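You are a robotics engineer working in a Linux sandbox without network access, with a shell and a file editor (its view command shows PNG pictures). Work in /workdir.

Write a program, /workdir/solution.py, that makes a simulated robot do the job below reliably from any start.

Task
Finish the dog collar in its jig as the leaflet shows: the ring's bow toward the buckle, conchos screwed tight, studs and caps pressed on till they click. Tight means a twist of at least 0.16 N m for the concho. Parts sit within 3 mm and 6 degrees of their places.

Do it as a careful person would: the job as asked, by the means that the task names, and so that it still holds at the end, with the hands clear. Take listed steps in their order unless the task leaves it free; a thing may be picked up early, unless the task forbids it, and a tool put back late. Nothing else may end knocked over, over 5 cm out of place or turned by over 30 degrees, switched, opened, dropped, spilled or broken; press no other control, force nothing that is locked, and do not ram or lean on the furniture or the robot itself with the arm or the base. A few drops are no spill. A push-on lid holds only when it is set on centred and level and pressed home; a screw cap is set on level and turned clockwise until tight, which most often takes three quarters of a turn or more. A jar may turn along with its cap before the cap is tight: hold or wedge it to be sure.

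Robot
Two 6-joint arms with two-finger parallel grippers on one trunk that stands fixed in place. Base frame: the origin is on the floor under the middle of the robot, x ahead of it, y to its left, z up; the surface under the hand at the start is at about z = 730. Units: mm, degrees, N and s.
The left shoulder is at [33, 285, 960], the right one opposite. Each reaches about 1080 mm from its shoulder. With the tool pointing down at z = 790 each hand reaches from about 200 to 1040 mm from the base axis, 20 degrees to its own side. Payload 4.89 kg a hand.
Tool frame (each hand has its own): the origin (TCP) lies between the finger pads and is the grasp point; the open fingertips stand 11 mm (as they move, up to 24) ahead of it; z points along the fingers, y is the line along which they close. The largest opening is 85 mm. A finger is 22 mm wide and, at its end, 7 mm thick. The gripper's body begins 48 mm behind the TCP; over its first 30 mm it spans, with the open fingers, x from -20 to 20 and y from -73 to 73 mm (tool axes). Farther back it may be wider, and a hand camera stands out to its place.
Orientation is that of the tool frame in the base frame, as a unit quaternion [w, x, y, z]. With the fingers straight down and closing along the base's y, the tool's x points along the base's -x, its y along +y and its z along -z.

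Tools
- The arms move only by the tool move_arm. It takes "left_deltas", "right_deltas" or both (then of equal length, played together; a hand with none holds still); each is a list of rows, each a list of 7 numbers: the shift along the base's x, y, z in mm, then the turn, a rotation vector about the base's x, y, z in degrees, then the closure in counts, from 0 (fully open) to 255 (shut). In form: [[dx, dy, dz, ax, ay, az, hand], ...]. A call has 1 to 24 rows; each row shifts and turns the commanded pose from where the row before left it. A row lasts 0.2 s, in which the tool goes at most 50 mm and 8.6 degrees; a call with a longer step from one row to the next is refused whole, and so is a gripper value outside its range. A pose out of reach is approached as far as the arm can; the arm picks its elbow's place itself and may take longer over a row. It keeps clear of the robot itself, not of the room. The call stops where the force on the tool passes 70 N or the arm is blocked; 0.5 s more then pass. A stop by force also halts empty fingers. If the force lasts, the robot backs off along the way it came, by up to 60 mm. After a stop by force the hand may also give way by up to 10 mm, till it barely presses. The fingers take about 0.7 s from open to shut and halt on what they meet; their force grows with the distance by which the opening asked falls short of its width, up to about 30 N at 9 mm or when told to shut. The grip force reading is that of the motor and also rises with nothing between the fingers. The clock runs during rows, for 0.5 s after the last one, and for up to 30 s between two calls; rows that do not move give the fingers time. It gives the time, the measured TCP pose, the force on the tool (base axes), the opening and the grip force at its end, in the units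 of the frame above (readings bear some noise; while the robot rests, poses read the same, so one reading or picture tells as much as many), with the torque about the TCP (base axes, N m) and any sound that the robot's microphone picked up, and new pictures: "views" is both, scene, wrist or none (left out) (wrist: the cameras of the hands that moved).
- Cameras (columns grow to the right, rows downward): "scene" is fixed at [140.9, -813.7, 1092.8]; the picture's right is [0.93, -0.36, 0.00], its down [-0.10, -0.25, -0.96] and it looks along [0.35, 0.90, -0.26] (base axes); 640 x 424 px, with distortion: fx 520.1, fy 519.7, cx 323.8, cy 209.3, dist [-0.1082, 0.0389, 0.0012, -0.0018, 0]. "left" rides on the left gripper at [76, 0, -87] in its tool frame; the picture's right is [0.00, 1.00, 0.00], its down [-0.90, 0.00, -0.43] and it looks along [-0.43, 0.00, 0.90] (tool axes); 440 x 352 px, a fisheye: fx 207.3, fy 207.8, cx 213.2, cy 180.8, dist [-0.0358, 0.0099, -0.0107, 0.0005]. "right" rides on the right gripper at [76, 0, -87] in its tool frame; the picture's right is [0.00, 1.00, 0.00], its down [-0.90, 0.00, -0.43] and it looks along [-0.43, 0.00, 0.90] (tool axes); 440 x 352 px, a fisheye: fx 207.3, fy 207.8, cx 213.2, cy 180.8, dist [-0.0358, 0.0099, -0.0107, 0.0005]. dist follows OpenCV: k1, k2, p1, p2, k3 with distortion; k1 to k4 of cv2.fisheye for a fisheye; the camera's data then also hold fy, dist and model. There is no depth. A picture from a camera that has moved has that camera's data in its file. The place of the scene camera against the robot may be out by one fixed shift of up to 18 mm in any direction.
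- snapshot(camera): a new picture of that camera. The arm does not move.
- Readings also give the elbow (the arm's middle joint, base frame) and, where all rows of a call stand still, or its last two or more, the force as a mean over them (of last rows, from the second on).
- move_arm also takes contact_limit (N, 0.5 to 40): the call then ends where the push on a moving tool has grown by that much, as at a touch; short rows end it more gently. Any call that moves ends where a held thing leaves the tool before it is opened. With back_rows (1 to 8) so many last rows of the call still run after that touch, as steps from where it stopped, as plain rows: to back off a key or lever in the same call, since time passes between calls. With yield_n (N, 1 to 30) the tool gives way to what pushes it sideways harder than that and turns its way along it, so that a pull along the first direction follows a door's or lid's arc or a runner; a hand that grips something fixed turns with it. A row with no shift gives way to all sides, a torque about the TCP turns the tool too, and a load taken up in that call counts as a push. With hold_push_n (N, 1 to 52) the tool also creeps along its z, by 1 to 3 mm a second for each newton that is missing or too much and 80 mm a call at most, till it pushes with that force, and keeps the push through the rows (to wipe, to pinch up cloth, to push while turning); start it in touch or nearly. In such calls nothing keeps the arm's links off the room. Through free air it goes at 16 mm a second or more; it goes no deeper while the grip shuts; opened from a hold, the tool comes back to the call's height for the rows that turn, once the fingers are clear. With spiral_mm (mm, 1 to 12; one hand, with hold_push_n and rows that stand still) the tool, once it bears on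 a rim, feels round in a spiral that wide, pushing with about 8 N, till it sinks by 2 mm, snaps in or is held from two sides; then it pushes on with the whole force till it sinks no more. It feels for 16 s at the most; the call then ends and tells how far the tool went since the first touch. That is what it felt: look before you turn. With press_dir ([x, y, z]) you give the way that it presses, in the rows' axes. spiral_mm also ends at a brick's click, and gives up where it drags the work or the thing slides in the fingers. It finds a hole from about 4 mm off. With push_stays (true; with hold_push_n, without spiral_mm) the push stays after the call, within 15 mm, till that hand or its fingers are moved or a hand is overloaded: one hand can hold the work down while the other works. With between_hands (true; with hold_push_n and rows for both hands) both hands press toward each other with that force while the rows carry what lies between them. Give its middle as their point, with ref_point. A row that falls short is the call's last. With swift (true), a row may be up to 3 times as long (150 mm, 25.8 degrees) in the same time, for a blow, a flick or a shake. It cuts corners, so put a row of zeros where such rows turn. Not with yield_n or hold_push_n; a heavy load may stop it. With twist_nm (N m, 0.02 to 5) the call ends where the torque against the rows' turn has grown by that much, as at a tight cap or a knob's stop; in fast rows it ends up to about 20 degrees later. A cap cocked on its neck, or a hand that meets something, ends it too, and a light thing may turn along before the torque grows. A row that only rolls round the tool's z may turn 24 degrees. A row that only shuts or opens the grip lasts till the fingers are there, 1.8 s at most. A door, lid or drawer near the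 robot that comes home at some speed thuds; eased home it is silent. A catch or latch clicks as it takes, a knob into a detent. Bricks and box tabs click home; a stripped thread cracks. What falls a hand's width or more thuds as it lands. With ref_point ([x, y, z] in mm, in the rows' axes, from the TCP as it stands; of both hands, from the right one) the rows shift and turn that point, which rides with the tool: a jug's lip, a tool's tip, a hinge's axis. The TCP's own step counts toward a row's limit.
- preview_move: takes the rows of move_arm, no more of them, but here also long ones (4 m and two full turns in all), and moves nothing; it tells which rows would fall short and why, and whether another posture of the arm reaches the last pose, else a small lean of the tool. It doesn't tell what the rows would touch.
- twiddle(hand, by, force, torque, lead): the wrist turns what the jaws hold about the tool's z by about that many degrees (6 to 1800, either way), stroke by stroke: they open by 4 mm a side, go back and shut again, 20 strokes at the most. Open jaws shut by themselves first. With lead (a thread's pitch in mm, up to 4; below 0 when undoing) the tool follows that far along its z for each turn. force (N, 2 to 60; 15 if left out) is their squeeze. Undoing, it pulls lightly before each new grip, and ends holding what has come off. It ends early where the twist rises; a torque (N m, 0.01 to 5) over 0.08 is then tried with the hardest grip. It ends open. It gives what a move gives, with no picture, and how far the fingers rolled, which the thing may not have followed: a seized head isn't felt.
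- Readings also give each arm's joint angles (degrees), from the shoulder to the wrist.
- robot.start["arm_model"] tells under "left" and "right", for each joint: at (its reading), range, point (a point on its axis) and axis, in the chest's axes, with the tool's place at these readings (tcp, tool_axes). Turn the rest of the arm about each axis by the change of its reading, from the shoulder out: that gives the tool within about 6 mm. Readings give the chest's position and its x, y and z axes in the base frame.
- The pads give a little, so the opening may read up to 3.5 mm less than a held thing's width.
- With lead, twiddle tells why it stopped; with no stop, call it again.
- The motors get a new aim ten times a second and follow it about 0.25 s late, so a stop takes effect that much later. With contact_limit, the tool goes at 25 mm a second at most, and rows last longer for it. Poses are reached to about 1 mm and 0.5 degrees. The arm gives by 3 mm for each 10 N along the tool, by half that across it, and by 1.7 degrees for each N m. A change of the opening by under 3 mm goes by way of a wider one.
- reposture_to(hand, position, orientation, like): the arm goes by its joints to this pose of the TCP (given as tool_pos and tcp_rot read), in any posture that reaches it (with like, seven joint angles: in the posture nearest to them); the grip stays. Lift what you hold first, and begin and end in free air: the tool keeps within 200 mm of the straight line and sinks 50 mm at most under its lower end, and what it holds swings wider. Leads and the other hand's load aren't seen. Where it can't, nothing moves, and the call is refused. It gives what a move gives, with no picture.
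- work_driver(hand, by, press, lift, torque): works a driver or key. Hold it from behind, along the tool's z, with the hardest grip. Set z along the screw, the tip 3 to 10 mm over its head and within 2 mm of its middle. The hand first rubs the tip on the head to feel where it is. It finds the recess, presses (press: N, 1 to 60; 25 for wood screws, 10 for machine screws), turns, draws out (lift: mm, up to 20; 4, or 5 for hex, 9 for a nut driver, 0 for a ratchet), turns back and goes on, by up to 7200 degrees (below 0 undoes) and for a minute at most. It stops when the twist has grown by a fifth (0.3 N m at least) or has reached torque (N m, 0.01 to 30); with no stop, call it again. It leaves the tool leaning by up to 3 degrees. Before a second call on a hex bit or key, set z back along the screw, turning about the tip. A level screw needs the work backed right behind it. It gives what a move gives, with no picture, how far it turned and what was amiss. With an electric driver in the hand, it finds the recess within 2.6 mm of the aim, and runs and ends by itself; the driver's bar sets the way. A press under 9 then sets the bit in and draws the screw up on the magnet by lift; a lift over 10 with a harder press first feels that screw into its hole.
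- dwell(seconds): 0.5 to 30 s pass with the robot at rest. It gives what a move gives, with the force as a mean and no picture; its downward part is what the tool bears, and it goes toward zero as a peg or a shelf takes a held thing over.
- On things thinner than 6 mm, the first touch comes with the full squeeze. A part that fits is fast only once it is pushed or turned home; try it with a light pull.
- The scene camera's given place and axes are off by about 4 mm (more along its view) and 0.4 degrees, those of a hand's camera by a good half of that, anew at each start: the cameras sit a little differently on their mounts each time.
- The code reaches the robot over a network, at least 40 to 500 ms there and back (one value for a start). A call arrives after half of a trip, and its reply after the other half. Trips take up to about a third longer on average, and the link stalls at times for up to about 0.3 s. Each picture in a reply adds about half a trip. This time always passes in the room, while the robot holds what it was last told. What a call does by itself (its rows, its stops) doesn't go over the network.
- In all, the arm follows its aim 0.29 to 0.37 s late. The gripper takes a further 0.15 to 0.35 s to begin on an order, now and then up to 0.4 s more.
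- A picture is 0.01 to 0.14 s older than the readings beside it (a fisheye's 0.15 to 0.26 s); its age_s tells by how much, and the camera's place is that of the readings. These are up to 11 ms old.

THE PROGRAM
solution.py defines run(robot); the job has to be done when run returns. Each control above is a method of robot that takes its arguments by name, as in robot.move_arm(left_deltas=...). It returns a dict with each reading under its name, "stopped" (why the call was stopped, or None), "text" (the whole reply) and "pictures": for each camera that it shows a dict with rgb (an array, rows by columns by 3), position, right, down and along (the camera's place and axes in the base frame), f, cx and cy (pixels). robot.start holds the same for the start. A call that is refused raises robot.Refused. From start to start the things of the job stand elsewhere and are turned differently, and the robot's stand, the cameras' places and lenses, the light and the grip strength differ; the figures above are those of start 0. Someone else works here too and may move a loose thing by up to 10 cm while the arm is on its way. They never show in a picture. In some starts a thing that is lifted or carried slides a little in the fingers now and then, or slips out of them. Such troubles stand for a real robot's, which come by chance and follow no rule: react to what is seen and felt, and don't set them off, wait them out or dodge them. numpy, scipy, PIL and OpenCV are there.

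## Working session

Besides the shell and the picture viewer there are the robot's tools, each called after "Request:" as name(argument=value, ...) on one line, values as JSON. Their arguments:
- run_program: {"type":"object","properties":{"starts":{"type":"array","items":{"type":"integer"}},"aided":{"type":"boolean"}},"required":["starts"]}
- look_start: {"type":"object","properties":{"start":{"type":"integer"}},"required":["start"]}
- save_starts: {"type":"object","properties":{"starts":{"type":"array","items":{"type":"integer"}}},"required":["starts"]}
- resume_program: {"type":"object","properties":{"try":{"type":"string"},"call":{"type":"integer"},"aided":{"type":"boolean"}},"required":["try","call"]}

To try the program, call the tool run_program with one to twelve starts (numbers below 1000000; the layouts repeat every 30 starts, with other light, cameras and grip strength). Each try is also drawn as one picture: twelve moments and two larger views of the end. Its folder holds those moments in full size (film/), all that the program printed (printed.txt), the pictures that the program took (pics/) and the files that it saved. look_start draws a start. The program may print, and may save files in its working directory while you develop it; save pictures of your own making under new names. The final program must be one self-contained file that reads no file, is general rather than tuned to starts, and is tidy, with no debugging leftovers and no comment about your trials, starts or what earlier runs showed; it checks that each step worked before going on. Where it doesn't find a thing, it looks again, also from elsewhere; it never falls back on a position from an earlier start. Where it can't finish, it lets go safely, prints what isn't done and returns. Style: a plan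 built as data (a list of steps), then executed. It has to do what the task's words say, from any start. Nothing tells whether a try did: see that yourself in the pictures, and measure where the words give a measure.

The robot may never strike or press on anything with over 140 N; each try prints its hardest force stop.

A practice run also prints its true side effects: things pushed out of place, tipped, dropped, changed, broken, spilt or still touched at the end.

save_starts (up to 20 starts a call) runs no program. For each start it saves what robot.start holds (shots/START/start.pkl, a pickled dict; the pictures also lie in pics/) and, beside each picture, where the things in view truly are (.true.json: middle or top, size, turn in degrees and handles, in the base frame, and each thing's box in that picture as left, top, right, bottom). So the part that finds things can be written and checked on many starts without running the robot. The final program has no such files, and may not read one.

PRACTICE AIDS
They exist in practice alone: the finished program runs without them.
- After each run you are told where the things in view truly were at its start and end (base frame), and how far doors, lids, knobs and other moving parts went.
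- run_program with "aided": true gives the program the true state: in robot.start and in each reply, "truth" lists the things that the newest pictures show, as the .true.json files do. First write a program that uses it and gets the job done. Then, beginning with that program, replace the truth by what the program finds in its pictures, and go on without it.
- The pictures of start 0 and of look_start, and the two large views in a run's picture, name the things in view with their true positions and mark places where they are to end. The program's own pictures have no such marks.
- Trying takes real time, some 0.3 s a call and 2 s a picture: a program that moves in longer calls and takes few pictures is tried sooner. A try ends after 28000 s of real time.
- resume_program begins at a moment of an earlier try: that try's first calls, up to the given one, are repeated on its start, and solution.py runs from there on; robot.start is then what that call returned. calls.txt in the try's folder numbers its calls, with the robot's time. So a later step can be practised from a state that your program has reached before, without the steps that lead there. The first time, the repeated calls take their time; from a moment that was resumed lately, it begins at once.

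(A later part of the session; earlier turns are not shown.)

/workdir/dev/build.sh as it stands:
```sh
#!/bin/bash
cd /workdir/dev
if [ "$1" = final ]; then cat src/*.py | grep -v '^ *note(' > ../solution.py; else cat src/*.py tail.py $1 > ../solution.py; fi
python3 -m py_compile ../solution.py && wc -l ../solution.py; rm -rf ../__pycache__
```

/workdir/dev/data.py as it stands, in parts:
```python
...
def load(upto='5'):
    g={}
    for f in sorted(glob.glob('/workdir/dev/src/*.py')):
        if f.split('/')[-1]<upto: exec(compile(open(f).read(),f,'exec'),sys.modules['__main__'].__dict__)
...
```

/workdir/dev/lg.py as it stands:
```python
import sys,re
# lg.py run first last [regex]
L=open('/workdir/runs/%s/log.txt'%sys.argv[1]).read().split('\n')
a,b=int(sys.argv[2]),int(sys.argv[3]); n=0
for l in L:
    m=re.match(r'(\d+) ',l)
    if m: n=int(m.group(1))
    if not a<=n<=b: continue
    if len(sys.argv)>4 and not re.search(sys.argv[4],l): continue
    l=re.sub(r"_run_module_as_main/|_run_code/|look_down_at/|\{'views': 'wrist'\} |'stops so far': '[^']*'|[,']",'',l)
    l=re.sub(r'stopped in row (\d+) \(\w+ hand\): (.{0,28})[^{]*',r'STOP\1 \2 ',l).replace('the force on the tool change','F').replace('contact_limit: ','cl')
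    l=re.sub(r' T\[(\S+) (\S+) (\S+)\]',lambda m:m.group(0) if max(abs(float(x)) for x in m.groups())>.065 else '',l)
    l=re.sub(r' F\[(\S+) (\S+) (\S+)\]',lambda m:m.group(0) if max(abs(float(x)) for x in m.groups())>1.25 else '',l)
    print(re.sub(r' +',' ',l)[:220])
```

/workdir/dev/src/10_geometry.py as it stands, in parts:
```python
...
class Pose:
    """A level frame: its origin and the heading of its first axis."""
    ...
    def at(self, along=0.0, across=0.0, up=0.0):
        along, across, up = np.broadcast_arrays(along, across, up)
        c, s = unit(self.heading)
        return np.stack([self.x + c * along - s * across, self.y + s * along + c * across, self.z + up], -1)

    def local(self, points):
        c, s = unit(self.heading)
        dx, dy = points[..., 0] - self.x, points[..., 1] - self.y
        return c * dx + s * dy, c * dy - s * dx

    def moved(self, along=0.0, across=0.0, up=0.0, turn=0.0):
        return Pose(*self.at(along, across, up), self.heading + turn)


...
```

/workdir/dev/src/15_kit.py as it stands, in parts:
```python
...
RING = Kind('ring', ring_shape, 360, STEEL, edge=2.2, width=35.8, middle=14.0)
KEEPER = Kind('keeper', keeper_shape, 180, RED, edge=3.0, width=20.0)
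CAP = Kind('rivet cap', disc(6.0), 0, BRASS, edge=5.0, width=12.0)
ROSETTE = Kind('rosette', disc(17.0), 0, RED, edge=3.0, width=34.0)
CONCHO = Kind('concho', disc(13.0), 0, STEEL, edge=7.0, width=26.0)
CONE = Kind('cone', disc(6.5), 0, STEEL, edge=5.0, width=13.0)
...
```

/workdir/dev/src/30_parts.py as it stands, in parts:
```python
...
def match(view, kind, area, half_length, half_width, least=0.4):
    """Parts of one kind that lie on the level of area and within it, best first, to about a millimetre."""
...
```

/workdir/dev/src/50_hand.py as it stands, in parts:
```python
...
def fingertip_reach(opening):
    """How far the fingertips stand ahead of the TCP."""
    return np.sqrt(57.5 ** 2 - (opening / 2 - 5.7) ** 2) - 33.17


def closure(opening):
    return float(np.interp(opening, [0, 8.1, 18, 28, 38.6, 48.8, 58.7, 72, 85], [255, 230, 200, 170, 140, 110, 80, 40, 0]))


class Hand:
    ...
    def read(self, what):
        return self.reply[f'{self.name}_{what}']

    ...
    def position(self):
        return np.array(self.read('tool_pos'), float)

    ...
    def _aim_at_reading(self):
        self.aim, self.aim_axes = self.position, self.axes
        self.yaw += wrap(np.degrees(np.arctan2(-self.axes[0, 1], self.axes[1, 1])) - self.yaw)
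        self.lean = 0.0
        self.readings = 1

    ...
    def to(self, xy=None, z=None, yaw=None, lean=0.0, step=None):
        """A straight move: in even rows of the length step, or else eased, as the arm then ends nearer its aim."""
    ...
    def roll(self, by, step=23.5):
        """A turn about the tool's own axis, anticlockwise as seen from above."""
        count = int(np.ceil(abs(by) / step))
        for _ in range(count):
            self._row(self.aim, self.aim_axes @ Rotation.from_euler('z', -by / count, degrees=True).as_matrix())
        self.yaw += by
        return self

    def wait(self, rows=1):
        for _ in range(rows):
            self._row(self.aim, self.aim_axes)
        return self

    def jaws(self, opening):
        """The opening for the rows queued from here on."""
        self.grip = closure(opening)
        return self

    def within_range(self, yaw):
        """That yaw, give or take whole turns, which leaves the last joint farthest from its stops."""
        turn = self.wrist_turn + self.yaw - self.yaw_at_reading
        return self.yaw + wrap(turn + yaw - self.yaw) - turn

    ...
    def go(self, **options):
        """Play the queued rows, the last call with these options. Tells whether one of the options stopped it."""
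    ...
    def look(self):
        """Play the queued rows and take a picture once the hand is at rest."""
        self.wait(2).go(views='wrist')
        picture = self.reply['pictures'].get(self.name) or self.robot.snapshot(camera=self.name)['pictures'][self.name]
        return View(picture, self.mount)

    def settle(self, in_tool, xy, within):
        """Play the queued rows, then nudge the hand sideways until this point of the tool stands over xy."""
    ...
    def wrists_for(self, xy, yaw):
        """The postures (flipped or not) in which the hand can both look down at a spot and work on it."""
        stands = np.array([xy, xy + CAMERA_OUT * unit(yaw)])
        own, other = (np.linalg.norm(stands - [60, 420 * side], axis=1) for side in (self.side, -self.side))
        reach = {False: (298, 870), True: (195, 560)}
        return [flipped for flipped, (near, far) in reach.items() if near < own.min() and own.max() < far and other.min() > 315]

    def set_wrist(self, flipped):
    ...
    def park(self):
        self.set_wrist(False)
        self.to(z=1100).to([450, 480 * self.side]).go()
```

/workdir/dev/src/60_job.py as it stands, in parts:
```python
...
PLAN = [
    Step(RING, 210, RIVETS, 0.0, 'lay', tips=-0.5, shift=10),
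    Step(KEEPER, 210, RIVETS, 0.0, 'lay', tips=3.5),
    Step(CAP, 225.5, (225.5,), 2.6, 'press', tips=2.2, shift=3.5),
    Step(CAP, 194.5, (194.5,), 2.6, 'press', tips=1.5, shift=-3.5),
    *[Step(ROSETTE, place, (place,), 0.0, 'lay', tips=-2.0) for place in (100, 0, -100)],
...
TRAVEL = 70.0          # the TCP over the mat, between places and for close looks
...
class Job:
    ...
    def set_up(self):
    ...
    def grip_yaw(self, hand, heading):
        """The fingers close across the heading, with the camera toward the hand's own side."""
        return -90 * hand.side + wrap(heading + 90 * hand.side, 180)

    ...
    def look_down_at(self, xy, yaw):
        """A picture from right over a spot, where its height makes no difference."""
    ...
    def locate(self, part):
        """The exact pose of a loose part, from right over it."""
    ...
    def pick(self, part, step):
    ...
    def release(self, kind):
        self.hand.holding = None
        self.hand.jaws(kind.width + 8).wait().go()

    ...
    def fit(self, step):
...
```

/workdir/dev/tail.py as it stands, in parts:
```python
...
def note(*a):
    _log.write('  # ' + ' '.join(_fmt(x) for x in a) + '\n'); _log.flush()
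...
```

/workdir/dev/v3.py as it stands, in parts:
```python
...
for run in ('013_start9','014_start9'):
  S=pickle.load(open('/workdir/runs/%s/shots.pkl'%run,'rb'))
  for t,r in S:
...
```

```bash
cd /workdir; python3 dev/lg.py 018_start70 336 400 | cut -c1-170; cat shots/0/pics/000_left.true.json 2>/dev/null | head -c 1500; ls shots/0 shots/0/pics
```

```text
336 742.4 r take_over/calibrate/look n8 p[333.8 95.1 814.8] e[90.1 -0.0 -0.2] j6 -41 w85.1 PIC68
 # calibrate [[-1.16 0.81 -0.05 -0.02 0.10 -0.22] 744.70 0.13]
337 747.7 r locate/look n11 p[269.8 -36.6 815.6] e[90.1 0.1 -0.2] j6 -47 w24.1 PIC69
 # pinpoint <269.97 -115.05 752.70 h90.0>
338 750.2 r pick/look n8 p[270.3 -115.1 813.5] e[90.1 0.1 -0.2] j6 -56 w24.1 PIC70
 # hover [[0.92 1.00 -0.00]]
339 752.0 r pick/settle n5 p[272.0 -114.5 794.8] e[90.1 0.1 -0.2] j6 -56 F[1.3 0.2 -0.9] w24.1 
340 753.2 r pick/settle n2 p[269.8 -115.1 794.8] e[90.1 0.1 -0.2] j6 -56 F[-1.0 1.3 -0.5] w24.1 
341 755.3 r pick n7 {cl4} p[269.1 -115.0 777.9] e[90.1 0.1 -0.2] j6 -56 w24.1 
342 756.3 r pick/settle n1 p[269.1 -115.0 777.9] e[90.1 0.1 -0.2] j6 -56 w24.1 
343 757.4 r pick/settle n2 p[269.8 -115.0 778.0] e[90.1 0.1 -0.2] j6 -56 w24.1 
344 758.8 r pick n1 p[269.8 -114.9 778.0] e[90.1 0.1 -0.2] j6 -56 w13.3 
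 # origin [0.04 -0.21 25.30]
345 760.3 r locate_place/look n4 p[270.0 -114.8 788.3] e[90.1 0.1 -0.2] j6 -56 w13.3 
346 765.9 r locate_place/look n24 p[435.9 308.8 815.1] e[90.2 -0.2 0.1] j6 -37 w13.3 PIC71
 # fit_strap <435.85 95.18 761.50 h90.0>
347 769.8 r set_on/settle n11 p[436.1 231.4 793.5] e[90.2 -0.2 0.1] j6 -40 w13.3 
348 771.7 r set_on/lower n8 {cl5} p[437.2 232.0 789.9] e[90.2 -0.2 0.1] j6 -40 w13.3 STOP6 F {STOP6 "the force on the tool chang 
 # lowered [0 0] 3.10 [0.81 -1.46]
349 773.4 r set_on/settle n5 p[435.6 230.1 793.4] e[90.1 0.2 -0.1] j6 -40 w13.3 
350 774.6 r set_on/settle n2 p[436.5 230.7 794.4] e[90.1 0.2 -0.1] j6 -40 w13.3 
351 775.7 r set_on/settle n2 p[435.8 231.6 793.4] e[90.1 0.2 -0.1] j6 -40 w13.3 
352 778.1 r set_on/lower n8 {cl5} p[435.2 230.6 787.5] e[90.1 0.2 -0.0] j6 -40 F[1.1 0.5 3.5] w13.3 
 # lowered [0 0] 0.70 [-0.62 0.72]
353 779.9 r press/lower n9 {cl10} p[435.3 230.6 786.4] e[90.1 0.2 -0.1] j6 -40 w13.3 STOP6 F {heard: snap STOP6 "the force on the tool chang 
354 781.2 r release n1 p[435.0 231.8 786.3] e[89.6 0.2 -0.1] j6 -40 w22.2 
355 784.4 r check/look n12 p[435.2 308.3 815.3] e[89.6 0.2 -0.1] j6 -36 w22.2 PIC72
 # pinpoint <435.95 231.68 761.50 h90.0>
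 # check 0.95 [0.50 -0.10 0.00]
 # STEP stone at +64 mm
356 788.7 r locate/look n17 p[339.4 -38.1 813.4] e[89.6 -0.2 -0.0] j6 -52 w24.5 PIC73
 # pinpoint <340.21 -114.86 752.70 h90.0>
357 791.1 r pick/look n8 p[339.8 -114.3 814.1] e[89.6 -0.2 -0.0] j6 -61 w24.5 PIC74
 # hover [[0.91 1.00 -0.00]]
358 793.0 r pick/settle n5 p[340.0 -113.9 794.7] e[89.6 -0.2 -0.0] j6 -61 w24.5 
359 794.1 r pick/settle n2 p[340.5 -114.8 794.5] e[89.6 -0.2 -0.0] j6 -61 w24.5 
360 796.3 r pick n7 {cl4} p[340.7 -114.9 779.0] e[89.6 -0.2 -0.0] j6 -61 w24.5 
361 797.2 r pick/settle n1 p[340.7 -114.9 779.0] e[89.6 -0.2 -0.0] j6 -61 w24.5 
362 798.8 r pick n1 p[340.6 -115.0 779.0] e[89.6 -0.2 -0.0] j6 -61 w13.2 
 # origin [-0.14 0.47 26.30]
363 804.3 r locate_place/look n24 p[436.3 234.4 815.3] e[89.6 0.2 0.0] j6 -40 w13.2 PIC75
 # fit_strap <435.39 95.40 761.50 h90.0>
364 808.2 r set_on/settle n11 p[434.3 160.2 793.7] e[89.6 0.2 0.0] j6 -44 w13.2 
365 809.3 r set_on/settle n2 p[435.5 159.4 793.9] e[89.6 0.2 0.0] j6 -44 w13.2 
366 811.4 r set_on/lower n8 {cl5} p[435.9 158.2 790.5] e[89.6 0.2 0.0] j6 -44 F[-0.7 1.3 0.2] w13.2 STOP7 F {STOP7 "the force on the tool chang 
 # lowered [0 0] 2.70 [-1.06 -0.44]
367 813.1 r set_on/settle n5 p[437.1 158.6 794.0] e[90.2 -0.2 0.1] j6 -44 w13.2 
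368 814.3 r set_on/settle n2 p[435.6 159.1 793.8] e[90.2 -0.2 0.1] j6 -44 w13.2 
369 816.4 r set_on/lower n8 {cl5} p[434.9 161.0 791.3] e[90.2 -0.2 0.1] j6 -44 w13.2 STOP7 F {STOP7 "the force on the tool chang 
 # lowered [0 0] 3.50 [1.78 0.37]
370 818.2 r set_on/settle n5 p[435.0 160.6 793.9] e[90.1 0.2 -0.0] j6 -44 w13.2 
371 820.2 r set_on/lower n8 {cl5} p[435.9 159.9 790.8] e[90.1 0.2 -0.1] j6 -44 w13.2 STOP7 F {STOP7 "the force on the tool chang 
 # lowered [1.40 0.00] 3.00 [0.61 -0.40]
372 821.9 r set_on/settle n5 p[433.6 160.0 793.9] e[90.1 -0.3 0.2] j6 -44 w13.2 
373 823.8 r set_on/lower n8 {cl5} p[433.9 159.5 791.3] e[90.1 -0.3 0.2] j6 -44 F[0.5 0.4 1.3] w13.2 STOP6 F {STOP6 "the force on the tool chang 
 # lowered [0.70 1.21] 3.50 [0.32 1.34]
374 825.5 r set_on/settle n5 p[435.1 158.6 795.5] e[90.1 0.2 -0.1] j6 -44 w13.2 
375 826.7 r set_on/settle n2 p[434.1 158.5 795.6] e[90.1 0.2 -0.1] j6 -44 w13.2 
376 828.5 r set_on/lower n9 {cl5} p[433.5 158.4 791.4] e[90.1 0.2 -0.1] j6 -44 w13.2 STOP6 F {STOP6 "the force on the tool chang 
 # lowered [-0.70 1.21] 3.60 [-0.89 2.00]
377 830.3 r set_on/settle n5 p[435.9 158.1 794.5] e[89.6 -0.3 -0.0] j6 -44 w13.2 
378 831.4 r set_on/settle n2 p[435.0 157.8 794.6] e[89.6 -0.3 -0.0] j6 -44 w13.2 
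379 833.7 r set_on/lower n8 {cl5} p[434.6 158.1 787.4] e[89.6 -0.2 0.1] j6 -44 F[-0.1 -0.4 2.5] w13.2 {heard: snap} 
 # lowered [-1.40 0.00] -0.40 [-1.12 0.67]
380 835.5 r press/lower n8 {cl10} p[434.9 157.6 787.5] e[89.7 -0.2 0.4] j6 -44 F[-1.1 1.3 0.4] T[0.08 0.01 -0.01] w13.2 STOP5 F {STOP5 "the force on the tool chang 
381 836.8 r release n1 p[435.1 156.6 787.4] e[89.6 0.1 -0.2] j6 -44 w22.5 
382 840.0 r check/look n12 p[435.5 236.7 814.5] e[90.1 0.2 -0.3] j6 -40 w22.5 PIC76
 # pinpoint <435.80 156.60 761.50 h90.0>
 # check 0.93 [-2.79 -0.42 0.00]
 # STEP stone at -64 mm
383 844.5 r locate/look n18 p[269.2 -108.1 814.6] e[90.1 0.1 -0.2] j6 -55 w24.7 PIC77
 # pinpoint <269.90 -184.88 752.70 h90.0>
384 847.0 r pick/look n8 p[270.2 -184.3 814.9] e[90.1 0.1 -0.2] j6 -67 w24.7 PIC78
 # hover [[0.94 1.00 -0.00]]
385 848.8 r pick/settle n5 p[269.2 -184.5 793.6] e[90.1 0.1 -0.2] j6 -67 w24.7 
386 851.0 r pick n7 {cl4} p[269.4 -185.3 779.0] e[90.1 0.1 -0.2] j6 -67 w24.7 
387 851.9 r pick/settle n1 p[269.3 -185.3 779.1] e[90.1 0.1 -0.2] j6 -67 w24.7 
388 853.1 r pick/settle n2 p[269.0 -184.3 778.7] e[90.1 0.1 -0.2] j6 -67 w24.7 
389 854.2 r pick/settle n2 p[270.7 -185.0 778.8] e[90.1 0.1 -0.2] j6 -67 w24.7 
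390 855.4 r pick/settle n2 p[270.4 -183.9 778.9] e[90.1 0.1 -0.2] j6 -67 w24.7 
391 856.5 r pick/settle n2 p[270.2 -184.1 777.9] e[90.1 0.1 -0.2] j6 -67 w24.7 
392 857.9 r pick n1 p[270.3 -184.4 777.9] e[90.1 0.1 -0.2] j6 -67 w12.9 
 # origin [0.37 0.36 25.20]
393 863.2 r locate_place/look n23 p[435.9 106.0 814.8] e[90.2 0.2 -0.5] j6 -48 w12.9 PIC79
 # fit_strap <435.08 92.43 761.50 h90.0>
394 867.1 r set_on/settle n11 p[435.4 29.3 793.1] e[90.2 0.2 -0.5] j6 -53 w12.9 
395 869.4 r set_on/lower n8 {cl5} p[435.1 28.8 786.3] e[90.2 -0.0 -0.3] j6 -53 F[0.4 -0.9 4.4] w12.9 {heard: snap} 
 # lowered [0 0] -0.40 [-0.14 -0.02]
396 871.1 r press/lower n8 {cl10} p[435.1 28.8 786.3] e[90.2 0.1 -0.4] j6 -53 F[0.2 0.5 1.4] w12.9 STOP5 F {STOP5 "the force on the tool chang 
397 872.5 r release n1 p[435.1 28.8 786.3] e[90.2 0.1 -0.4] j6 -53 w22.5 
398 875.6 r check/look n12 p[433.9 104.2 815.9] e[90.2 0.1 0.1] j6 -48 w22.5 PIC80
 # pinpoint <435.83 28.12 761.50 h90.0>
 # check 0.95 [-0.31 -0.75 0.00]
 # STEP stone at -136 mm
399 879.1 r locate/look n13 p[339.5 -108.3 813.6] e[90.2 0.2 0.1] j6 -61 w24.5 PIC81
 # pinpoint <340.07 -184.67 752.70 h90.0>
400 881.6 r pick/look n8 p[339.5 -184.9 814.9] e[90.2 0.2 0.1] j6 -72 w24.5 PIC82
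 # hover [[0.93 0.00 -0.00]]
{"time_s": 0.0, "things": [{"name": "dee ring", "centre": [340.0, 281.0, 755.0], "size": [39.0, 37.0, 6.0], "yaw": -90.0, "tilt": 0, "foot_top_z": [752.0, 758.0], "box": [248, 27, 271, 45]}, {"name": "ring keeper", "centre": [270.0, 276.0, 757.0], "size": [50.0, 20.0, 8.0], "yaw": -90.0, "tilt": 0, "foot_top_z": [753.0, 761.0], "box": [243, 0, 271, 13]}, {"name": "leather rosette", "centre": [340.0, -4.0, 754.0], "size": [35.0, 33.0, 3.0], "yaw": -90.0, "tilt": 0, "foot_top_z": [753.0, 756.0], "box": [108, 35, 127, 55]}, {"name": "leather rosette", "centre": [340.0, -74.0, 754.0], "size": [35.0, 33.0, 3.0], "yaw": -90.0, "tilt": 0, "foot_top_z": [753.0, 756.0], "box": [81, 42, 99, 63]}, {"name": "leather rosette", "centre": [340.0, -144.0, 754.0], "size": [35.0, 33.0, 3.0], "yaw": -90.0, "tilt": 0, "foot_top_z": [753.0, 756.0], "box": [59, 51, 76, 71]}, {"name": "rivet cap", "centre": [340.0, 206.0, 757.0], "size": [12.0, 11.0, 8.0], "yaw": -90.0, "tilt": 0, "foot_top_z": [753.0, 761.0], "box": [218, 31, 224, 37]}, {"name": "rivet cap", "centre": [270.0, 206.0, 757.0], "size": [12.0, 11.0, 8.0], "yaw": -90.0, "tilt": 0, "foot_top_z": [753.0, 761.0], "box": [218, 1, 224, 7]}, {"name": "cone stud", "centre": [340.0, 136.0, 759.0], "size": [13.0, 12.0, 13.0], "yaw": -90.0, "tilt": 0, "foot_top_z": [753.0, 766.0], "box": [180, 31, 188, 38]}, {"name": "cone stud", "centre": [270.0, 136.0, 759.0], "size": [13.0, 12.0, 13.0], "yaw": -90.0, "tilt": 0, "foot_top_z": [753.0, 766.0], "bshots/0:
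pics
start.pkl

shots/0/pics:
000_left.json
000_left.png
000_left.true.json
000_right.json
000_right.png
000_right.true.json
000_scene.json
000_scene.png
000_scene.true.json
```

```bash
cd /workdir; sed -n 20,27p runs/018_start70/calls.txt | cut -c1-600; python3 - <<'E'
import pickle
s=pickle.load(open('shots/0/start.pkl','rb'))
print({k:v for k,v in s.items() if k not in('pictures','text')})
E
ls dev/*.py; sed -n 1,60p dev/exp.py
```

```text
20 66.9 s move_arm
21 70.9 s move_arm
22 72.0 s move_arm
23 73.1 s move_arm
24 74.3 s move_arm
25 75.4 s move_arm
26 77.8 s move_arm
27 79.1 s move_arm
{'stopped': None, 'time_s': 0.0, 'left_tool_pos': [526.9, 191.2, 1073.2], 'left_tcp_rot': [0.0, 0.0, 1.0, 0.0], 'left_ft_force': [0.2, 0.0, 0.0], 'left_torque': [0.01, -0.01, 0.02], 'left_gripper_width': 85.2, 'left_grasp_force': 0.1, 'left_joint angles': [11.2, 2.2, 0.0, 98.0, 100.2, 90.0, 11.2], 'left_elbow': [75.1, 412.1, 1384.3], 'right_tool_pos': [561.6, -312.0, 1015.4], 'right_tcp_rot': [0.0, 0.0, 1.0, 0.0], 'right_ft_force': [-0.1, 0.7, 0.3], 'right_torque': [-0.03, -0.04, 0.02], 'right_gripper_width': 85.2, 'right_grasp_force': 0.2, 'right_joint angles': [-3.0, 3.3, 0.0, 105.6, 108.9, 90.0, -3.0], 'right_elbow': [85.5, -413.2, 1387.0], 'chest position': [-0.1, -0.0, 960.1], 'chest axes': [[1.0, 0.0, 0.0], [0.0, 1.0, 0.0], [0.0, 0.0, 1.0]], 'arm_model': {'left': {'at': [11.16, 2.24, 0.0, 97.98, 100.22, 89.99, 11.17], 'range': [[-170.0, 170.0], [-95.0, 112.0], [0.0, 0.0], [2.0, 164.0], [-66.0, 273.0], [-170.0, 170.0], [-175.0, 175.0]], 'point': [[60.0, 420.0, 0.0], [33.3, 284.6, 0.0], [33.3, 284.6, 0.0], [74.9, 409.9, 424.7], [453.4, 335.2, 355.1], [428.8, 210.6, 355.1], [526.9, 191.3, 255.1]], 'axis': [[0.0, 0.0, -1.0], [0.1936, 0.9811, 0.0], [0.0, 0.0, 0.0], [0.1936, 0.9811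, 0.0], [-0.1936, -0.9811, 0.0], [0.9811, -0.1936, 0.0001], [0.0, 0.0001, 1.0]], 'slides': [False, False, False, False, False, False, False], 'tcp': [526.9, 191.2, 113.1], 'tool_axes': [[-1.0, 0.0, 0.0], [0.0, 1.0, -0.0001], [0.0, -0.0001, -1.0]]}, 'right': {'at': [-3.01, 3.28, 0.0, 105.58, 108.86, 90.0, -3.01], 'range': [[-170.0, 170.0], [-95.0, 112.0], [0.0, 0.0], [2.0, 164.0], [-66.0, 273.0], [-170.0, 170.0], [-175.0, 175.0]], 'point': [[60.0, -420.0, 0.0], [67.2, -282.2, 0.0], [67.2, -282.2, 0.0], [84.7, -414.3, 424.3], [455.1, -433.8, 297.6], [461.8, -306.9, 297.6], [561.6, -312.2, 197.6]], 'axis': [[0.0, 0.0, 1.0], [0.0525, 0.9986, 0.0], [0.0, 0.0, 0.0], [0.0525, 0.9986, 0.0], [-0.0525, -0.9986, 0.0], [-0.9986, 0.0525, 0.0], [0.0, 0.0, -1.0]], 'slides': [False, False, False, False, False, False, False], 'tcp': [561.6, -312.2, 55.6], 'tool_axes': [[-1.0, 0.0, 0.0], [0.0, 1.0, 0.0], [0.0, 0.0, -1.0]]}}}
dev/base.py
dev/c1.py
dev/c2.py
dev/c3.py
dev/c4.py
dev/c5.py
dev/c6.py
dev/collect.py
dev/collect2.py
dev/data.py
dev/exp.py
dev/lg.py
dev/sheet.py
dev/t1.py
dev/t2.py
dev/t3.py
dev/t4.py
dev/t5.py
dev/t6.py
dev/t7.py
dev/tail.py
dev/v1.py
dev/v2.py
dev/v3.py
dev/v4.py
dev/v5.py
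dev/v6.py

def counts(w):
    return float(np.interp(w, [0, 8.1, 18, 28, 38.6, 48.8, 58.7, 72, 85], [255, 230, 200, 170, 140, 110, 80, 40, 0]))
def tip(w):
    return 24.05 + np.sqrt(57.5 ** 2 - (w / 2 - 5.7) ** 2) - np.sqrt(57.5 ** 2 - 5.7 ** 2)
KNOWN = ('time_s', 'text', 'stopped', 'pictures', 'truth', 'chest position', 'chest axes')
def extra(L):
    return {k: v for k, v in L.items() if k not in KNOWN and not k.startswith(('left_', 'right_')) and 'joints allow' not in k}
class X(Hand):
    shots = []
    def fine(s, p, R, tol=0.3, n=6):
        s.go(p, R)
        for i in range(n):
            d = np.array(p) - s.pos
            rv = Rot.from_matrix(R @ s.R.T).as_rotvec(degrees=True)
            if np.hypot(*d[:2]) < tol and abs(d[2]) < 0.5: break
            s.rows([[*d, *(rv if np.linalg.norm(rv) > .4 else rv * 0), s.grip]])
        return i
    def log(s, tag):
        L = s.last; n = s.n
        print(tag, 't', L['time_s'], 'pos', L[n + '_tool_pos'], 'F', L.get(n + '_mean force', L[n + '_ft_force']), 'T', L[n + '_torque'], 'w', L[n + '_gripper_width'], 'g', L[n + '_grasp_force'], (L['stopped'] or '')[:90], extra(L))
    def snap(s, tag):
        s.rows([[0] * 6 + [s.grip]], views='wrist'); s.shots.append((tag, s.last))
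    def setgrip(s, g, n=2):
        s.grip = g; s.rows([[0] * 6 + [g]] * n)
    def dz(s, d, n=1, still=3, **kw):
        s.rows([[0, 0, d / n, 0, 0, 0, s.grip]] * n + [[0] * 6 + [s.grip]] * still, **kw)
    def pick(s, xy, zb, w, R, tag, gap=0.8, grip=255):
        s.go([*xy, 815], R, grip=counts(w + 10))
        i = s.fine([*xy, zb + gap + tip(w)], R); s.log(tag + ' at %d' % i); s.snap(tag + '_pre')
        s.setgrip(grip); s.log(tag + ' shut')
        s.dz(25, 3); s.log(tag + ' up'); s.snap(tag + '_held')
    def leave(s, w, tag):
        s.setgrip(counts(w + 8)); s.log(tag + ' open'); s.dz(30, 2); s.snap(tag + '_done')
XS, Y0, ZS, ZB = 434.3, -3.6, 761.5, 752.7

def quat(R):
    q = Rot.from_matrix(R).as_quat(); return [float(q[3]), *map(float, q[:3])]
class Y(X):
    """tracks the commanded pose"""
    def __init__(s, robot, name):
        super().__init__(robot, name); s.aim = s.pos; s.k = 1; s.yaw = 0.
    def rows(s, rows, **kw):
        super().rows(rows, **kw)
        s.aim = s.aim + np.sum(rows, 0)[:3]; s.yaw += np.sum(rows, 0)[5]
        if s.last['stopped'] or 'hold_push_n' in kw:
            if 'hold_push_n' in kw: s.aim = s.pos; s.k = 1
            s.aim[2] = s.pos[2] - s.last[s.n + '_ft_force'][2] * .3
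            y = Rot.from_matrix(s.R @ DOWN.T).as_euler('zyx', degrees=True)[0]
            s.yaw += (y - s.yaw + 180) % 360 - 180
        return s.last
    def to(s, p, yaw=None, grip=None, step=45, hold=1, **kw):
        if grip is not None: s.grip = grip
        d = np.array(p, float) - s.aim; a = 0 if yaw is None else yaw - s.yaw
        n = int(max(1, np.ceil(np.linalg.norm(d) / step), np.ceil(abs(a) / (8.2 if np.linalg.norm(d) > 1e-6 else 23))))
        rows = [[*(d / n), 0, 0, a / n, s.grip]] * n + [[0] * 6 + [s.grip]] * hold
        while len(rows) > 24:
            s.rows(rows[:20]); rows = rows[20:]
        s.rows(rows, **kw)
        if np.linalg.norm(s.last[s.n + '_ft_force']) < 2.5 and not s.last['stopped']:
```

```bash
cd /workdir; python3 dev/lg.py 018_start60 1300 1347 | cut -c1-230; grep -n 'held thing' runs/018_start*/log.txt | cut -c1-500
```

```text
1300 1895.8 r _run_code n5 p[388.7 145.7 814.9] e[-0.0 -0.1 -0.2] j6 48 w33.9 
1301 1900.4 r survey/look n19 p[388.5 -153.4 860.4] e[-0.0 -0.1 -0.2] j6 21 w33.9 PIC56
1302 1904.1 r survey/look n14 p[388.5 146.4 859.9] e[-0.0 -0.1 -0.2] j6 48 w33.9 PIC57
 # parts 11 [cone<340.00 67.95 752.80 h90.0> 0.99 stone<340.00 -213.55 752.80 h90.0> 0.98 cone<271.00 67.95 752.80 h90.0> 0.98 cone<340.00 136.95 752.80 h90.0> 0.98 stone<269.00 -213.55 752.80 h90.0> 0.97 stone<340.00 -2
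 # STEP concho at -100 mm
 # TROUBLE no loose concho is in sight
1303 1907.5 r release n1 p[388.5 146.4 859.9] e[-0.0 -0.1 -0.2] j6 48 w33.9 
1304 1909.3 r _run_code n5 p[389.1 145.0 815.0] e[-0.0 -0.1 -0.2] j6 48 w33.9 
1305 1913.9 r survey/look n19 p[388.9 -153.9 860.1] e[-0.0 -0.1 -0.2] j6 21 w33.9 PIC58
1306 1917.7 r survey/look n14 p[388.6 145.8 860.1] e[-0.0 -0.1 -0.2] j6 48 w33.9 PIC59
 # parts 11 [cone<340.00 68.55 752.80 h90.0> 0.99 cone<271.00 67.55 752.80 h90.0> 0.99 stone<340.00 -213.35 752.80 h90.0> 0.99 stone<269.00 -213.35 752.80 h90.0> 0.99 stone<269.00 -284.35 752.80 h90.0> 0.98 stone<340.00 
 # STEP concho at -100 mm
 # TROUBLE no loose concho is in sight
1307 1920.8 r release n1 p[388.6 145.8 860.1] e[-0.0 -0.1 -0.2] j6 48 w33.9 
1308 1922.6 r _run_code n5 p[388.9 145.6 814.8] e[-0.0 -0.1 -0.2] j6 48 w33.9 
1309 1927.2 r survey/look n19 p[388.8 -153.3 859.8] e[-0.0 -0.1 -0.2] j6 21 w33.9 PIC60
1310 1930.9 r survey/look n14 p[388.9 145.4 859.7] e[-0.0 -0.1 -0.2] j6 48 w33.9 PIC61
 # parts 12 [cone<340.00 137.05 752.80 h90.0> 0.99 cone<341.00 68.05 752.80 h90.0> 0.99 cone<271.00 67.05 752.80 h90.0> 0.99 stone<269.00 -213.95 752.80 h90.0> 0.98 stone<269.00 -284.95 752.80 h90.0> 0.98 stone<340.00 -2
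 # STEP concho at -100 mm
 # TROUBLE no loose concho is in sight
1311 1934.0 r release n1 p[388.9 145.4 859.7] e[-0.0 -0.1 -0.2] j6 48 w33.9 
1312 1935.9 r _run_code n5 p[388.7 146.5 815.4] e[-0.0 -0.1 -0.2] j6 48 w33.9 
1313 1940.5 r survey/look n19 p[388.9 -154.2 859.5] e[-0.0 -0.1 -0.2] j6 21 w33.9 PIC62
1314 1944.2 r survey/look n14 p[389.3 145.9 859.7] e[-0.0 -0.1 -0.2] j6 48 w33.9 PIC63
 # parts 13 [cone<341.00 67.75 752.80 h90.0> 0.99 cone<271.00 67.75 752.80 h90.0> 0.98 stone<340.00 -213.15 752.80 h90.0> 0.98 stone<269.00 -213.15 752.80 h90.0> 0.98 stone<269.00 -284.15 752.80 h90.0> 0.97 stone<340.00 
 # STEP cone at +164 mm
1315 1949.7 r locate/look n13 p[339.9 213.2 814.7] e[89.7 -0.2 0.2] j6 -35 w23.2 PIC64
 # pinpoint <340.26 137.13 752.80 h90.0>
1316 1952.3 r pick/look n8 p[340.0 136.7 814.5] e[89.7 -0.1 0.1] j6 -39 w23.2 PIC65
 # hover [[0.99 -2.00 0.00]]
1317 1954.3 r pick/settle n5 p[340.1 137.1 794.5] e[89.7 -0.2 0.2] j6 -39 w23.2 
1318 1956.5 r pick n7 {cl4} p[339.9 137.0 778.3] e[89.7 -0.2 0.2] j6 -39 w23.2 
1319 1957.5 r pick/settle n1 p[339.9 137.0 778.3] e[89.7 -0.2 0.2] j6 -39 w23.2 
1320 1959.1 r pick n1 p[339.8 137.0 778.3] e[89.7 -0.2 0.2] j6 -39 w12.4 
 # origin [-0.06 -0.39 25.50]
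1321 1963.3 r locate_place/look n19 p[433.1 244.6 814.0] e[89.8 0.0 -0.0] j6 -39 w0.3 STOP18 the held thing left the tool {STOP18 the held thing left the tool 
 # TROUBLE the cone slipped out of the fingers
1322 1964.8 r release n1 p[433.3 244.7 814.1] e[89.7 0.0 -0.0] j6 -39 w20.5 
1323 1965.8 r _run_code n1 p[432.9 244.8 814.9] e[89.7 0.0 -0.0] j6 -39 w20.5 
1324 1971.3 r survey/look n23 p[388.6 -153.8 860.0] e[-0.1 0.1 0.0] j6 21 w20.5 PIC67
1325 1975.0 r survey/look n14 p[389.4 145.6 859.1] e[-0.1 0.1 0.0] j6 48 w20.5 PIC68
 # parts 13 [cone<340.00 68.24 752.80 h90.0> 0.99 cone<271.00 68.24 752.80 h90.0> 0.98 cone<366.00 167.24 752.80 h90.0> 0.98 stone<340.00 -284.26 752.80 h90.0> 0.98 stone<269.00 -213.26 752.80 h90.0> 0.98 stone<340.00 -2
 # STEP cone at +164 mm
1326 1980.8 r locate/look n14 p[365.9 243.7 814.6] e[89.8 0.1 -0.2] j6 -35 w23.0 PIC69
 # pinpoint <368.50 168.59 752.80 h90.0>
1327 1983.4 r pick/look n8 p[368.3 168.6 815.0] e[89.8 0.1 -0.2] j6 -39 w23.0 PIC70
 # hover [[1.00 -4.00 0.00]]
1328 1985.4 r pick/settle n5 p[367.9 168.1 794.8] e[89.8 0.1 -0.2] j6 -39 w23.0 
1329 1986.6 r pick/settle n2 p[368.5 168.7 793.8] e[89.8 0.1 -0.2] j6 -39 w23.0 
1330 1988.8 r pick n7 {cl4} p[368.6 169.0 778.9] e[89.8 0.1 -0.2] j6 -39 w23.0 
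1331 1989.8 r pick/settle n1 p[368.6 169.0 779.0] e[89.8 0.1 -0.2] j6 -39 w23.0 
1332 1991.5 r pick n1 p[368.6 169.4 781.5] e[89.8 0.0 -0.2] j6 -39 F[-0.04 -0.3 3.55] w0.0 
 # TROUBLE the fingers closed to 0.0 mm on the cone
1333 1993.5 r release n1 p[368.6 169.4 781.6] e[89.8 0.1 -0.2] j6 -39 w20.9 
1334 1995.3 r _run_code n5 p[368.7 168.7 814.8] e[89.8 0.1 -0.2] j6 -39 w20.9 
1335 2000.1 r survey/look n20 p[389.1 -154.6 859.6] e[-0.1 -0.2 -0.0] j6 21 w20.9 PIC71
1336 2003.9 r survey/look n14 p[389.0 145.1 858.8] e[-0.1 0.1 0.1] j6 48 w20.9 PIC72
 # parts 16 [cone<340.00 67.84 752.80 h90.0> 0.99 cone<271.00 67.84 752.80 h90.0> 0.99 stone<269.00 -213.86 752.80 h90.0> 0.98 stone<269.00 -284.86 752.80 h90.0> 0.98 stone<340.00 -213.86 752.80 h90.0> 0.97 stone<340.00 
 # STEP cone at +164 mm
1337 2009.7 r locate/look n14 p[368.3 243.7 814.8] e[89.8 0.2 0.0] j6 -35 w23.0 PIC73
 # pinpoint <369.01 168.52 752.80 h90.0>
1338 2012.3 r pick/look n8 p[369.4 168.6 814.3] e[89.8 0.2 0.0] j6 -39 w23.0 PIC74
 # hover [[1.00 -4.00 0.00]]
1339 2014.2 r pick/settle n5 p[369.4 168.8 794.2] e[89.8 0.2 -0.1] j6 -39 F[-0.4 -1.4 0.6] w23.0 
1340 2016.4 r pick n7 {cl4} p[369.1 168.1 777.8] e[89.8 0.2 -0.1] j6 -39 w23.0 
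1341 2017.4 r pick/settle n1 p[369.1 168.2 778.0] e[89.8 0.2 0.0] j6 -39 w23.0 
1342 2018.8 r pick n1 p[369.4 168.9 781.4] e[89.8 0.2 0.0] j6 -39 F[-0.95 -0.87 4.8] w0.0 
 # TROUBLE the fingers closed to 0.0 mm on the cone
1343 2020.7 r release n1 p[369.4 168.9 781.6] e[89.8 0.2 0.0] j6 -39 w20.9 
1344 2022.5 r _run_code n5 p[369.2 168.7 814.7] e[89.8 0.2 0.0] j6 -39 w20.9 
1345 2027.3 r survey/look n20 p[389.4 -153.7 859.1] e[0.1 0.1 -0.0] j6 20 w20.9 PIC75
1346 2031.1 r survey/look n14 p[389.2 145.9 859.0] e[0.1 0.1 -0.0] j6 48 w20.9 PIC76
 # parts 12 [cone<340.00 68.14 752.80 h90.0> 0.99 cone<271.00 67.14 752.80 h90.0> 0.98 stone<269.00 -213.56 752.80 h90.0> 0.98 stone<340.00 -283.56 752.80 h90.0> 0.98 stone<340.00 -213.56 752.80 h90.0> 0.98 cone<367.00 1
 # STEP cone at +36 mm
1347 2036.5 r take_over/park n12 p[388.8 145.1 1099.6] e[0.1 0.1 -0.0] j6 48 w20.9 
runs/018_start60/log.txt:1442:1321 1963.3 r locate_place/look_down_at/look n19 {'views': 'wrist'} p[433.1, 244.6, 814.0] e[89.8, 0.0, -0.0] j6 -39 F[-0.5, -0.5, -1.0] T[0.04, -0.01, -0.01] w0.3 stopped in row 18 (right hand): the held thing left the tool; the commanded pose is now the measured {'stopped in row 18 (right hand)': 'the held thing left the tool; the commanded pose is now the measured one'} PIC66
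```

```bash
cd /workdir; cat > dev/h1.py <<'E'
import pickle, numpy as np, cv2, sys
tiles=[]
for run in ('018_start60','018_start69','018_start70','018_start74'):
    S=pickle.load(open('runs/%s/shots.pkl'%run,'rb'))
    row=[]
    for i,(who,c,p) in enumerate(S):
        if 'locate_place' in who:
            im=np.asarray(p['rgb'])[165:250,170:256]
            im=cv2.resize(im,None,fx=1.6,fy=1.6,interpolation=cv2.INTER_CUBIC).copy()
            cv2.putText(im,'%s %d%s'%(run[-2:],i,c[0]),(2,12),0,0.4,(255,255,0),1)
            row.append(im)
    tiles+=row
n=10
while len(tiles)%n: tiles.append(tiles[0]*0)
sheet=np.vstack([np.hstack(tiles[i:i+n]) for i in range(0,len(tiles),n)])
cv2.imwrite('pics/held.png',sheet[...,::-1]); print(sheet.shape)
E
python3 dev/h1.py
```

```text
(952, 1380, 3)
```

View /workdir/pics/held.png

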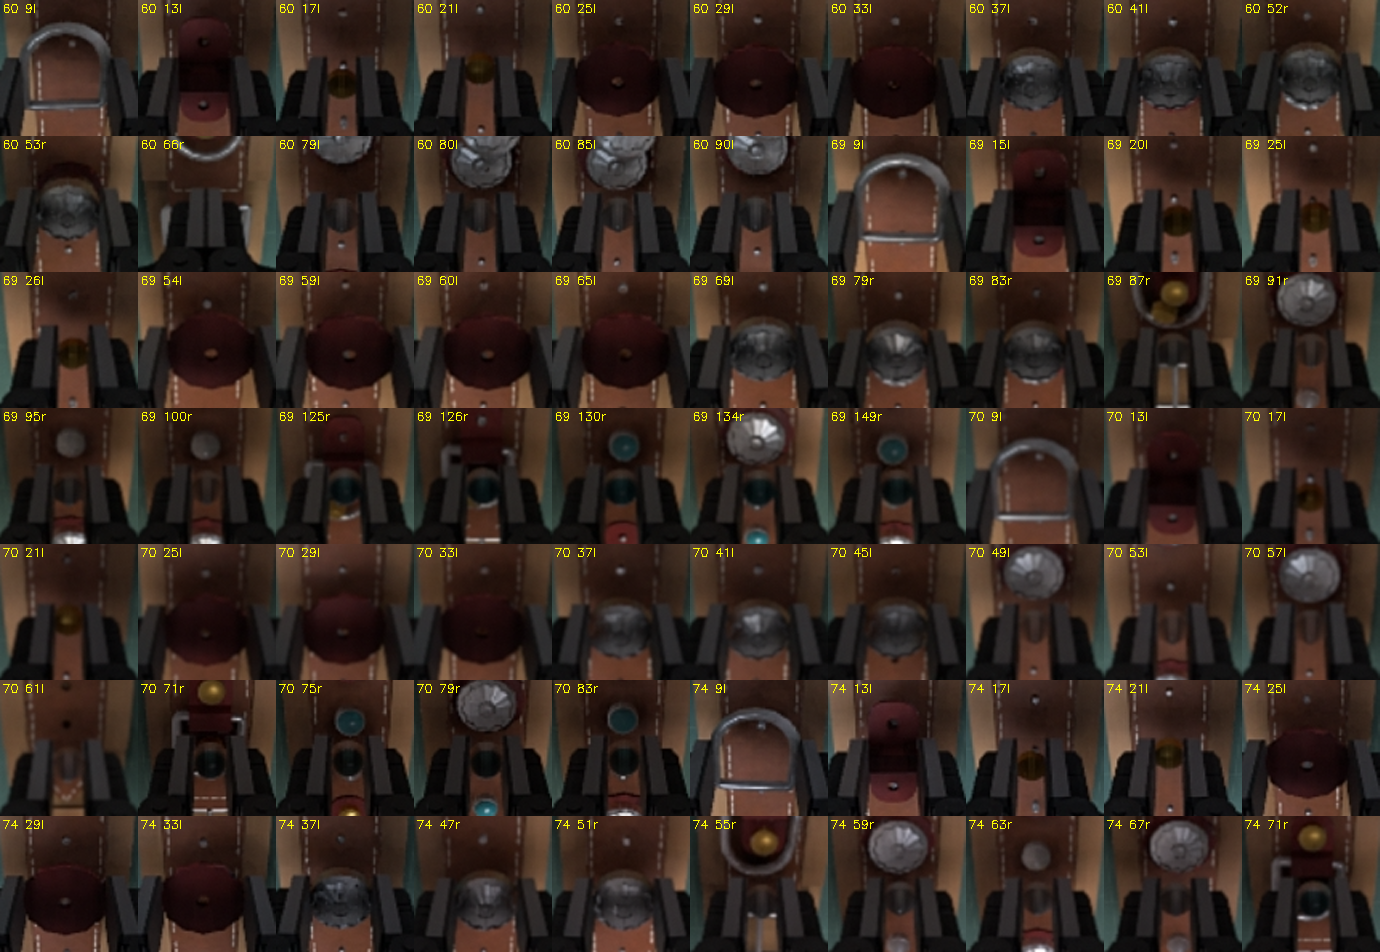

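```bash
cd /workdir; python3 - <<'E'
import pickle,json
for n in range(6):
    s=pickle.load(open('shots/%d/start.pkl'%n,'rb')); print(n,s['left_tool_pos'])
t=json.load(open('shots/0/pics/000_scene.true.json'))
seen=set()
for th in t['things']:
    if th['name'] not in seen: seen.add(th['name']); print({k:v for k,v in th.items() if k!='box'})
t=json.load(open('shots/0/pics/000_right.true.json'))
for th in t['things']:
    if th['name'] not in seen: seen.add(th['name']); print({k:v for k,v in th.items() if k!='box'})
E
cat > dev/exp2.py <<'E'

import pickle
def exp_wander(robot):
    job = Job(robot); h = job.hand
    job.hands[1].park()
    h.to(z=1100).to([434, 100], 900, -90).to(z=830).wait(2).go()
    rec = []; rng = np.random.default_rng(0)
    def mv(tag, rows, **kw):
        rows = [[*map(float, r), *[0.0] * (6 - len(r)), 200.0] for r in rows]
        r = robot.move_arm(left_deltas=rows, **kw)
        rec.append((tag, rows, {k: v for k, v in r.items() if k.startswith('left') or k in ('time_s', 'stopped')}))
    Z = [0, 0, 0]
    mv('first', [Z])
    for ax in range(3):
        for s in (1, -1):
            for i in range(7): mv('ramp%d' % ax, [s * 0.5 * np.eye(3)[ax], Z])
    mv('dwell', [Z] * 10)
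    for i in range(16):
        mv('nudge', [[*rng.normal(0, 1, 2), 0], Z])
    for i in range(8):
        d = rng.normal(0, 1.5, 2)
        mv('up', [[*d / 2, 6]] * 2 + [Z])
        for k in range(3): mv('down', [[0, 0, -2]] * 2 + [Z])
    for i in range(8):
        d = rng.normal(0, 3, 2)
        pts = [np.zeros(3)] + [np.array([*d, 0]) + a * np.array([np.cos(k * 2.2), np.sin(k * 2.2), np.cos(k * 2.9)]) for k, a in enumerate((3, 2.6, 2.2, 1.8, 1.5, 1.2, .9, .6, .3, 0))]
        mv('dither', list(np.diff(pts, axis=0)) + [Z])
    for i in range(4):
        mv('up', [[*rng.normal(0, 1, 2), 6]] * 2 + [Z])
        mv('slowdown', [[0, 0, -0.6]] * 20 + [Z], contact_limit=5)
    for i in range(3):
        mv('up', [[*rng.normal(0, 1, 2), 8]] * 3 + [Z])
        mv('push', [Z] * 5, hold_push_n=5)
    pickle.dump(rec, open('wander.pkl', 'wb'))

def exp_twiddle(robot):
    job = Job(robot); job.set_up(); h = job.hand
    def tw(**kw):
        h.reply = robot.twiddle(hand='left', **kw); print('twiddle', kw, '\n', '\n'.join(l for l in h.reply['text'].split('\n') if not l.startswith(('right_', 'chest')) and 'elbow' not in l and 'allow' not in l)); h._aim_at_reading(); h.yaw_at_reading = h.yaw
        h.grip = closure(h.opening)
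    def screw(step, target):
        tips = np.array([0, 0, fingertip_reach(26)])
        job.release(step.kind)
        h.to(target.xy, target.z + step.seat + 1.8 + tips[2]).settle(tips, target.xy, 0.6)
        if step.place == 100:
            tw(by=1500, force=20, torque=0.22, lead=0.7)
            tw(by=400, force=30, torque=0.22, lead=0.7)
        else:
            for i in range(3):
                job.release(step.kind)
                h.to(target.xy, target.z + step.seat + 1.8 + tips[2]).roll(165 - h.wrist_turn).settle(tips, target.xy, 0.6)
                h.jaws(0).wait().go(); h.roll(-320).go(twist_nm=0.15)
            job.release(step.kind); h.roll(60 - h.wrist_turn).go()
            tw(by=360, force=30, torque=0.26, lead=0.7)
        for lim in (0.2, 0.26):
            job.release(step.kind); h.roll(60 - h.wrist_turn).settle(tips, target.xy, 0.6)
            h.jaws(0).wait().go()
            h.roll(-36, step=1.5).go(twist_nm=lim); print('slow', lim, h.reply['stopped'], h.wrist_turn, h.read('torque'), h.read('grasp_force'), h.heard)
    job.screw = screw
    for step in [s for s in PLAN if s.kind in (ROSETTE, CONCHO) and s.place in (100, 0)]:
        note('STEP', str(step)); job.fit(step); job.done.append(step)

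def exp_drop(robot, order, height):
    job = Job(robot); job.set_up(); h = job.hand
    for kind in order:
        step = next(s for s in PLAN if s.kind is kind)
        try:
            note('STEP', kind.name)
            part = max((p for p in job.loose if p.kind is kind and p.score > .7), key=lambda p: p.pose.y + p.pose.x)
            ws = h.wrists_for(part.middle, -90)
            if h.flipped not in ws: h.set_wrist(ws[0])
            job.pick(part, step); h.go()
            here = h.aim.copy(); org = h.holding.origin; h.holding = None
            z = job.mat.z + height + org[2]
            h.to(here[:2] + [14, -14], z).go()
            h.jaws(kind.width + 10).to(here[:2] + [49, -49], step=12).wait(2).to(z=job.mat.z + TRAVEL).go()
            part.pose = Pose(*(part.pose.xy + [38, -38]), job.mat.z, part.pose.heading)
            note('heard', h.heard); h.heard = ''
            job.locate(part)
            yaw = h.within_range(job.grip_yaw(h, part.pose.heading))
            spot = part.pose.at(step.shift)[:2]
            view = h.to(spot, yaw=yaw).look()
            seen = match(view, kind, part.pose.moved(up=8), 16, 16, least=0.3)
            note('hover', [(s.score, *part.pose.local(s.pose.xy)) for s in seen[:2]])
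            t0 = fingertip_reach(0)
            h.jaws(0).to(part.pose.at(0)[:2], job.mat.z + 22 + t0).wait(2).go()
            h.to(z=job.mat.z - 3 + t0, step=1.5).go(contact_limit=3)
            note('top', kind.name, h.position[2] + t0 - job.mat.z, h.force)
            tips = np.array([0, 0, fingertip_reach(kind.width)])
            h.to(z=h.aim[2] + 8).jaws(kind.width + 10).to(spot).wait(2).go()
            low = job.mat.z + max(step.tips, -0.3) + tips[2]
            h.to(z=low + 5, step=3).settle(tips, spot, 0.8)
            h.to(z=low, step=1.5).wait().go(contact_limit=4)
            h.jaws(0).wait().go(); note('gripped', h.opening, h.position[2] + tips[2] - job.mat.z, h.force)
            h.to(z=job.mat.z + TRAVEL).look(); note('lifted', h.opening)
            h.to(z=job.mat.z + 42 + org[2]).go()
            h.jaws(kind.width + 10).to(h.aim[:2] + [-8, 8], step=3).wait(2).to(z=job.mat.z + TRAVEL).go()
            job.look_down_at(spot + [-6, 6], yaw)
        except Trouble as t:
            note('TROUBLE', str(t)); h.rows = []; job.release(kind); h.to(z=job.mat.z + TRAVEL).go()

def _run(robot):
    key = round(robot.start['left_tool_pos'][0])
    KEYS = @KEYS@
    n = KEYS.index(key)
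    if n == 0: exp_wander(robot)
    if n == 1: exp_twiddle(robot)
    if n == 2: exp_drop(robot, (ROSETTE, CONCHO, CONE, CAP, RING, KEEPER), 22)
    if n == 3: exp_drop(robot, (ROSETTE, CONCHO, CONE, CAP, CONE, CONCHO), 32)
E
python3 - <<'E'
import pickle
K=[round(pickle.load(open('/workdir/shots/%d/start.pkl'%n,'rb'))['left_tool_pos'][0]) for n in range(4)]
s=open('/workdir/dev/exp2.py').read().replace('@KEYS@',str(K)); open('/workdir/dev/exp2.py','w').write(s); print(K)
E
dev/build.sh exp2.py
```

```text
0 [526.9, 191.2, 1073.2]
1 [700.5, 302.8, 1009.3]
2 [587.3, 277.3, 1078.1]
3 [540.8, 147.1, 1066.3]
4 [529.4, 183.5, 1077.0]
5 [624.1, 206.3, 1096.4]
{'name': 'dee ring', 'centre': [340.0, 281.0, 755.0], 'size': [39.0, 37.0, 6.0], 'yaw': -90.0, 'tilt': 0, 'foot_top_z': [752.0, 758.0]}
{'name': 'ring keeper', 'centre': [270.0, 276.0, 757.0], 'size': [50.0, 20.0, 8.0], 'yaw': -90.0, 'tilt': 0, 'foot_top_z': [753.0, 761.0]}
{'name': 'leather rosette', 'centre': [340.0, -4.0, 754.0], 'size': [35.0, 33.0, 3.0], 'yaw': -90.0, 'tilt': 0, 'foot_top_z': [753.0, 756.0]}
{'name': 'rivet cap', 'centre': [340.0, 206.0, 757.0], 'size': [12.0, 11.0, 8.0], 'yaw': -90.0, 'tilt': 0, 'foot_top_z': [753.0, 761.0]}
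{'name': 'cone stud', 'centre': [340.0, 136.0, 759.0], 'size': [13.0, 12.0, 13.0], 'yaw': -90.0, 'tilt': 0, 'foot_top_z': [753.0, 766.0]}
{'name': 'concho', 'centre': [270.0, -4.0, 758.0], 'size': [26.0, 25.0, 11.0], 'yaw': -90.0, 'tilt': 0, 'foot_top_z': [753.0, 764.0]}
{'name': 'turquoise stud', 'centre': [340.0, -214.0, 758.0], 'size': [14.0, 13.0, 11.0], 'yaw': -90.0, 'tilt': 0, 'foot_top_z': [753.0, 764.0]}
[527, 700, 587, 541]
1042 ../solution.py
```

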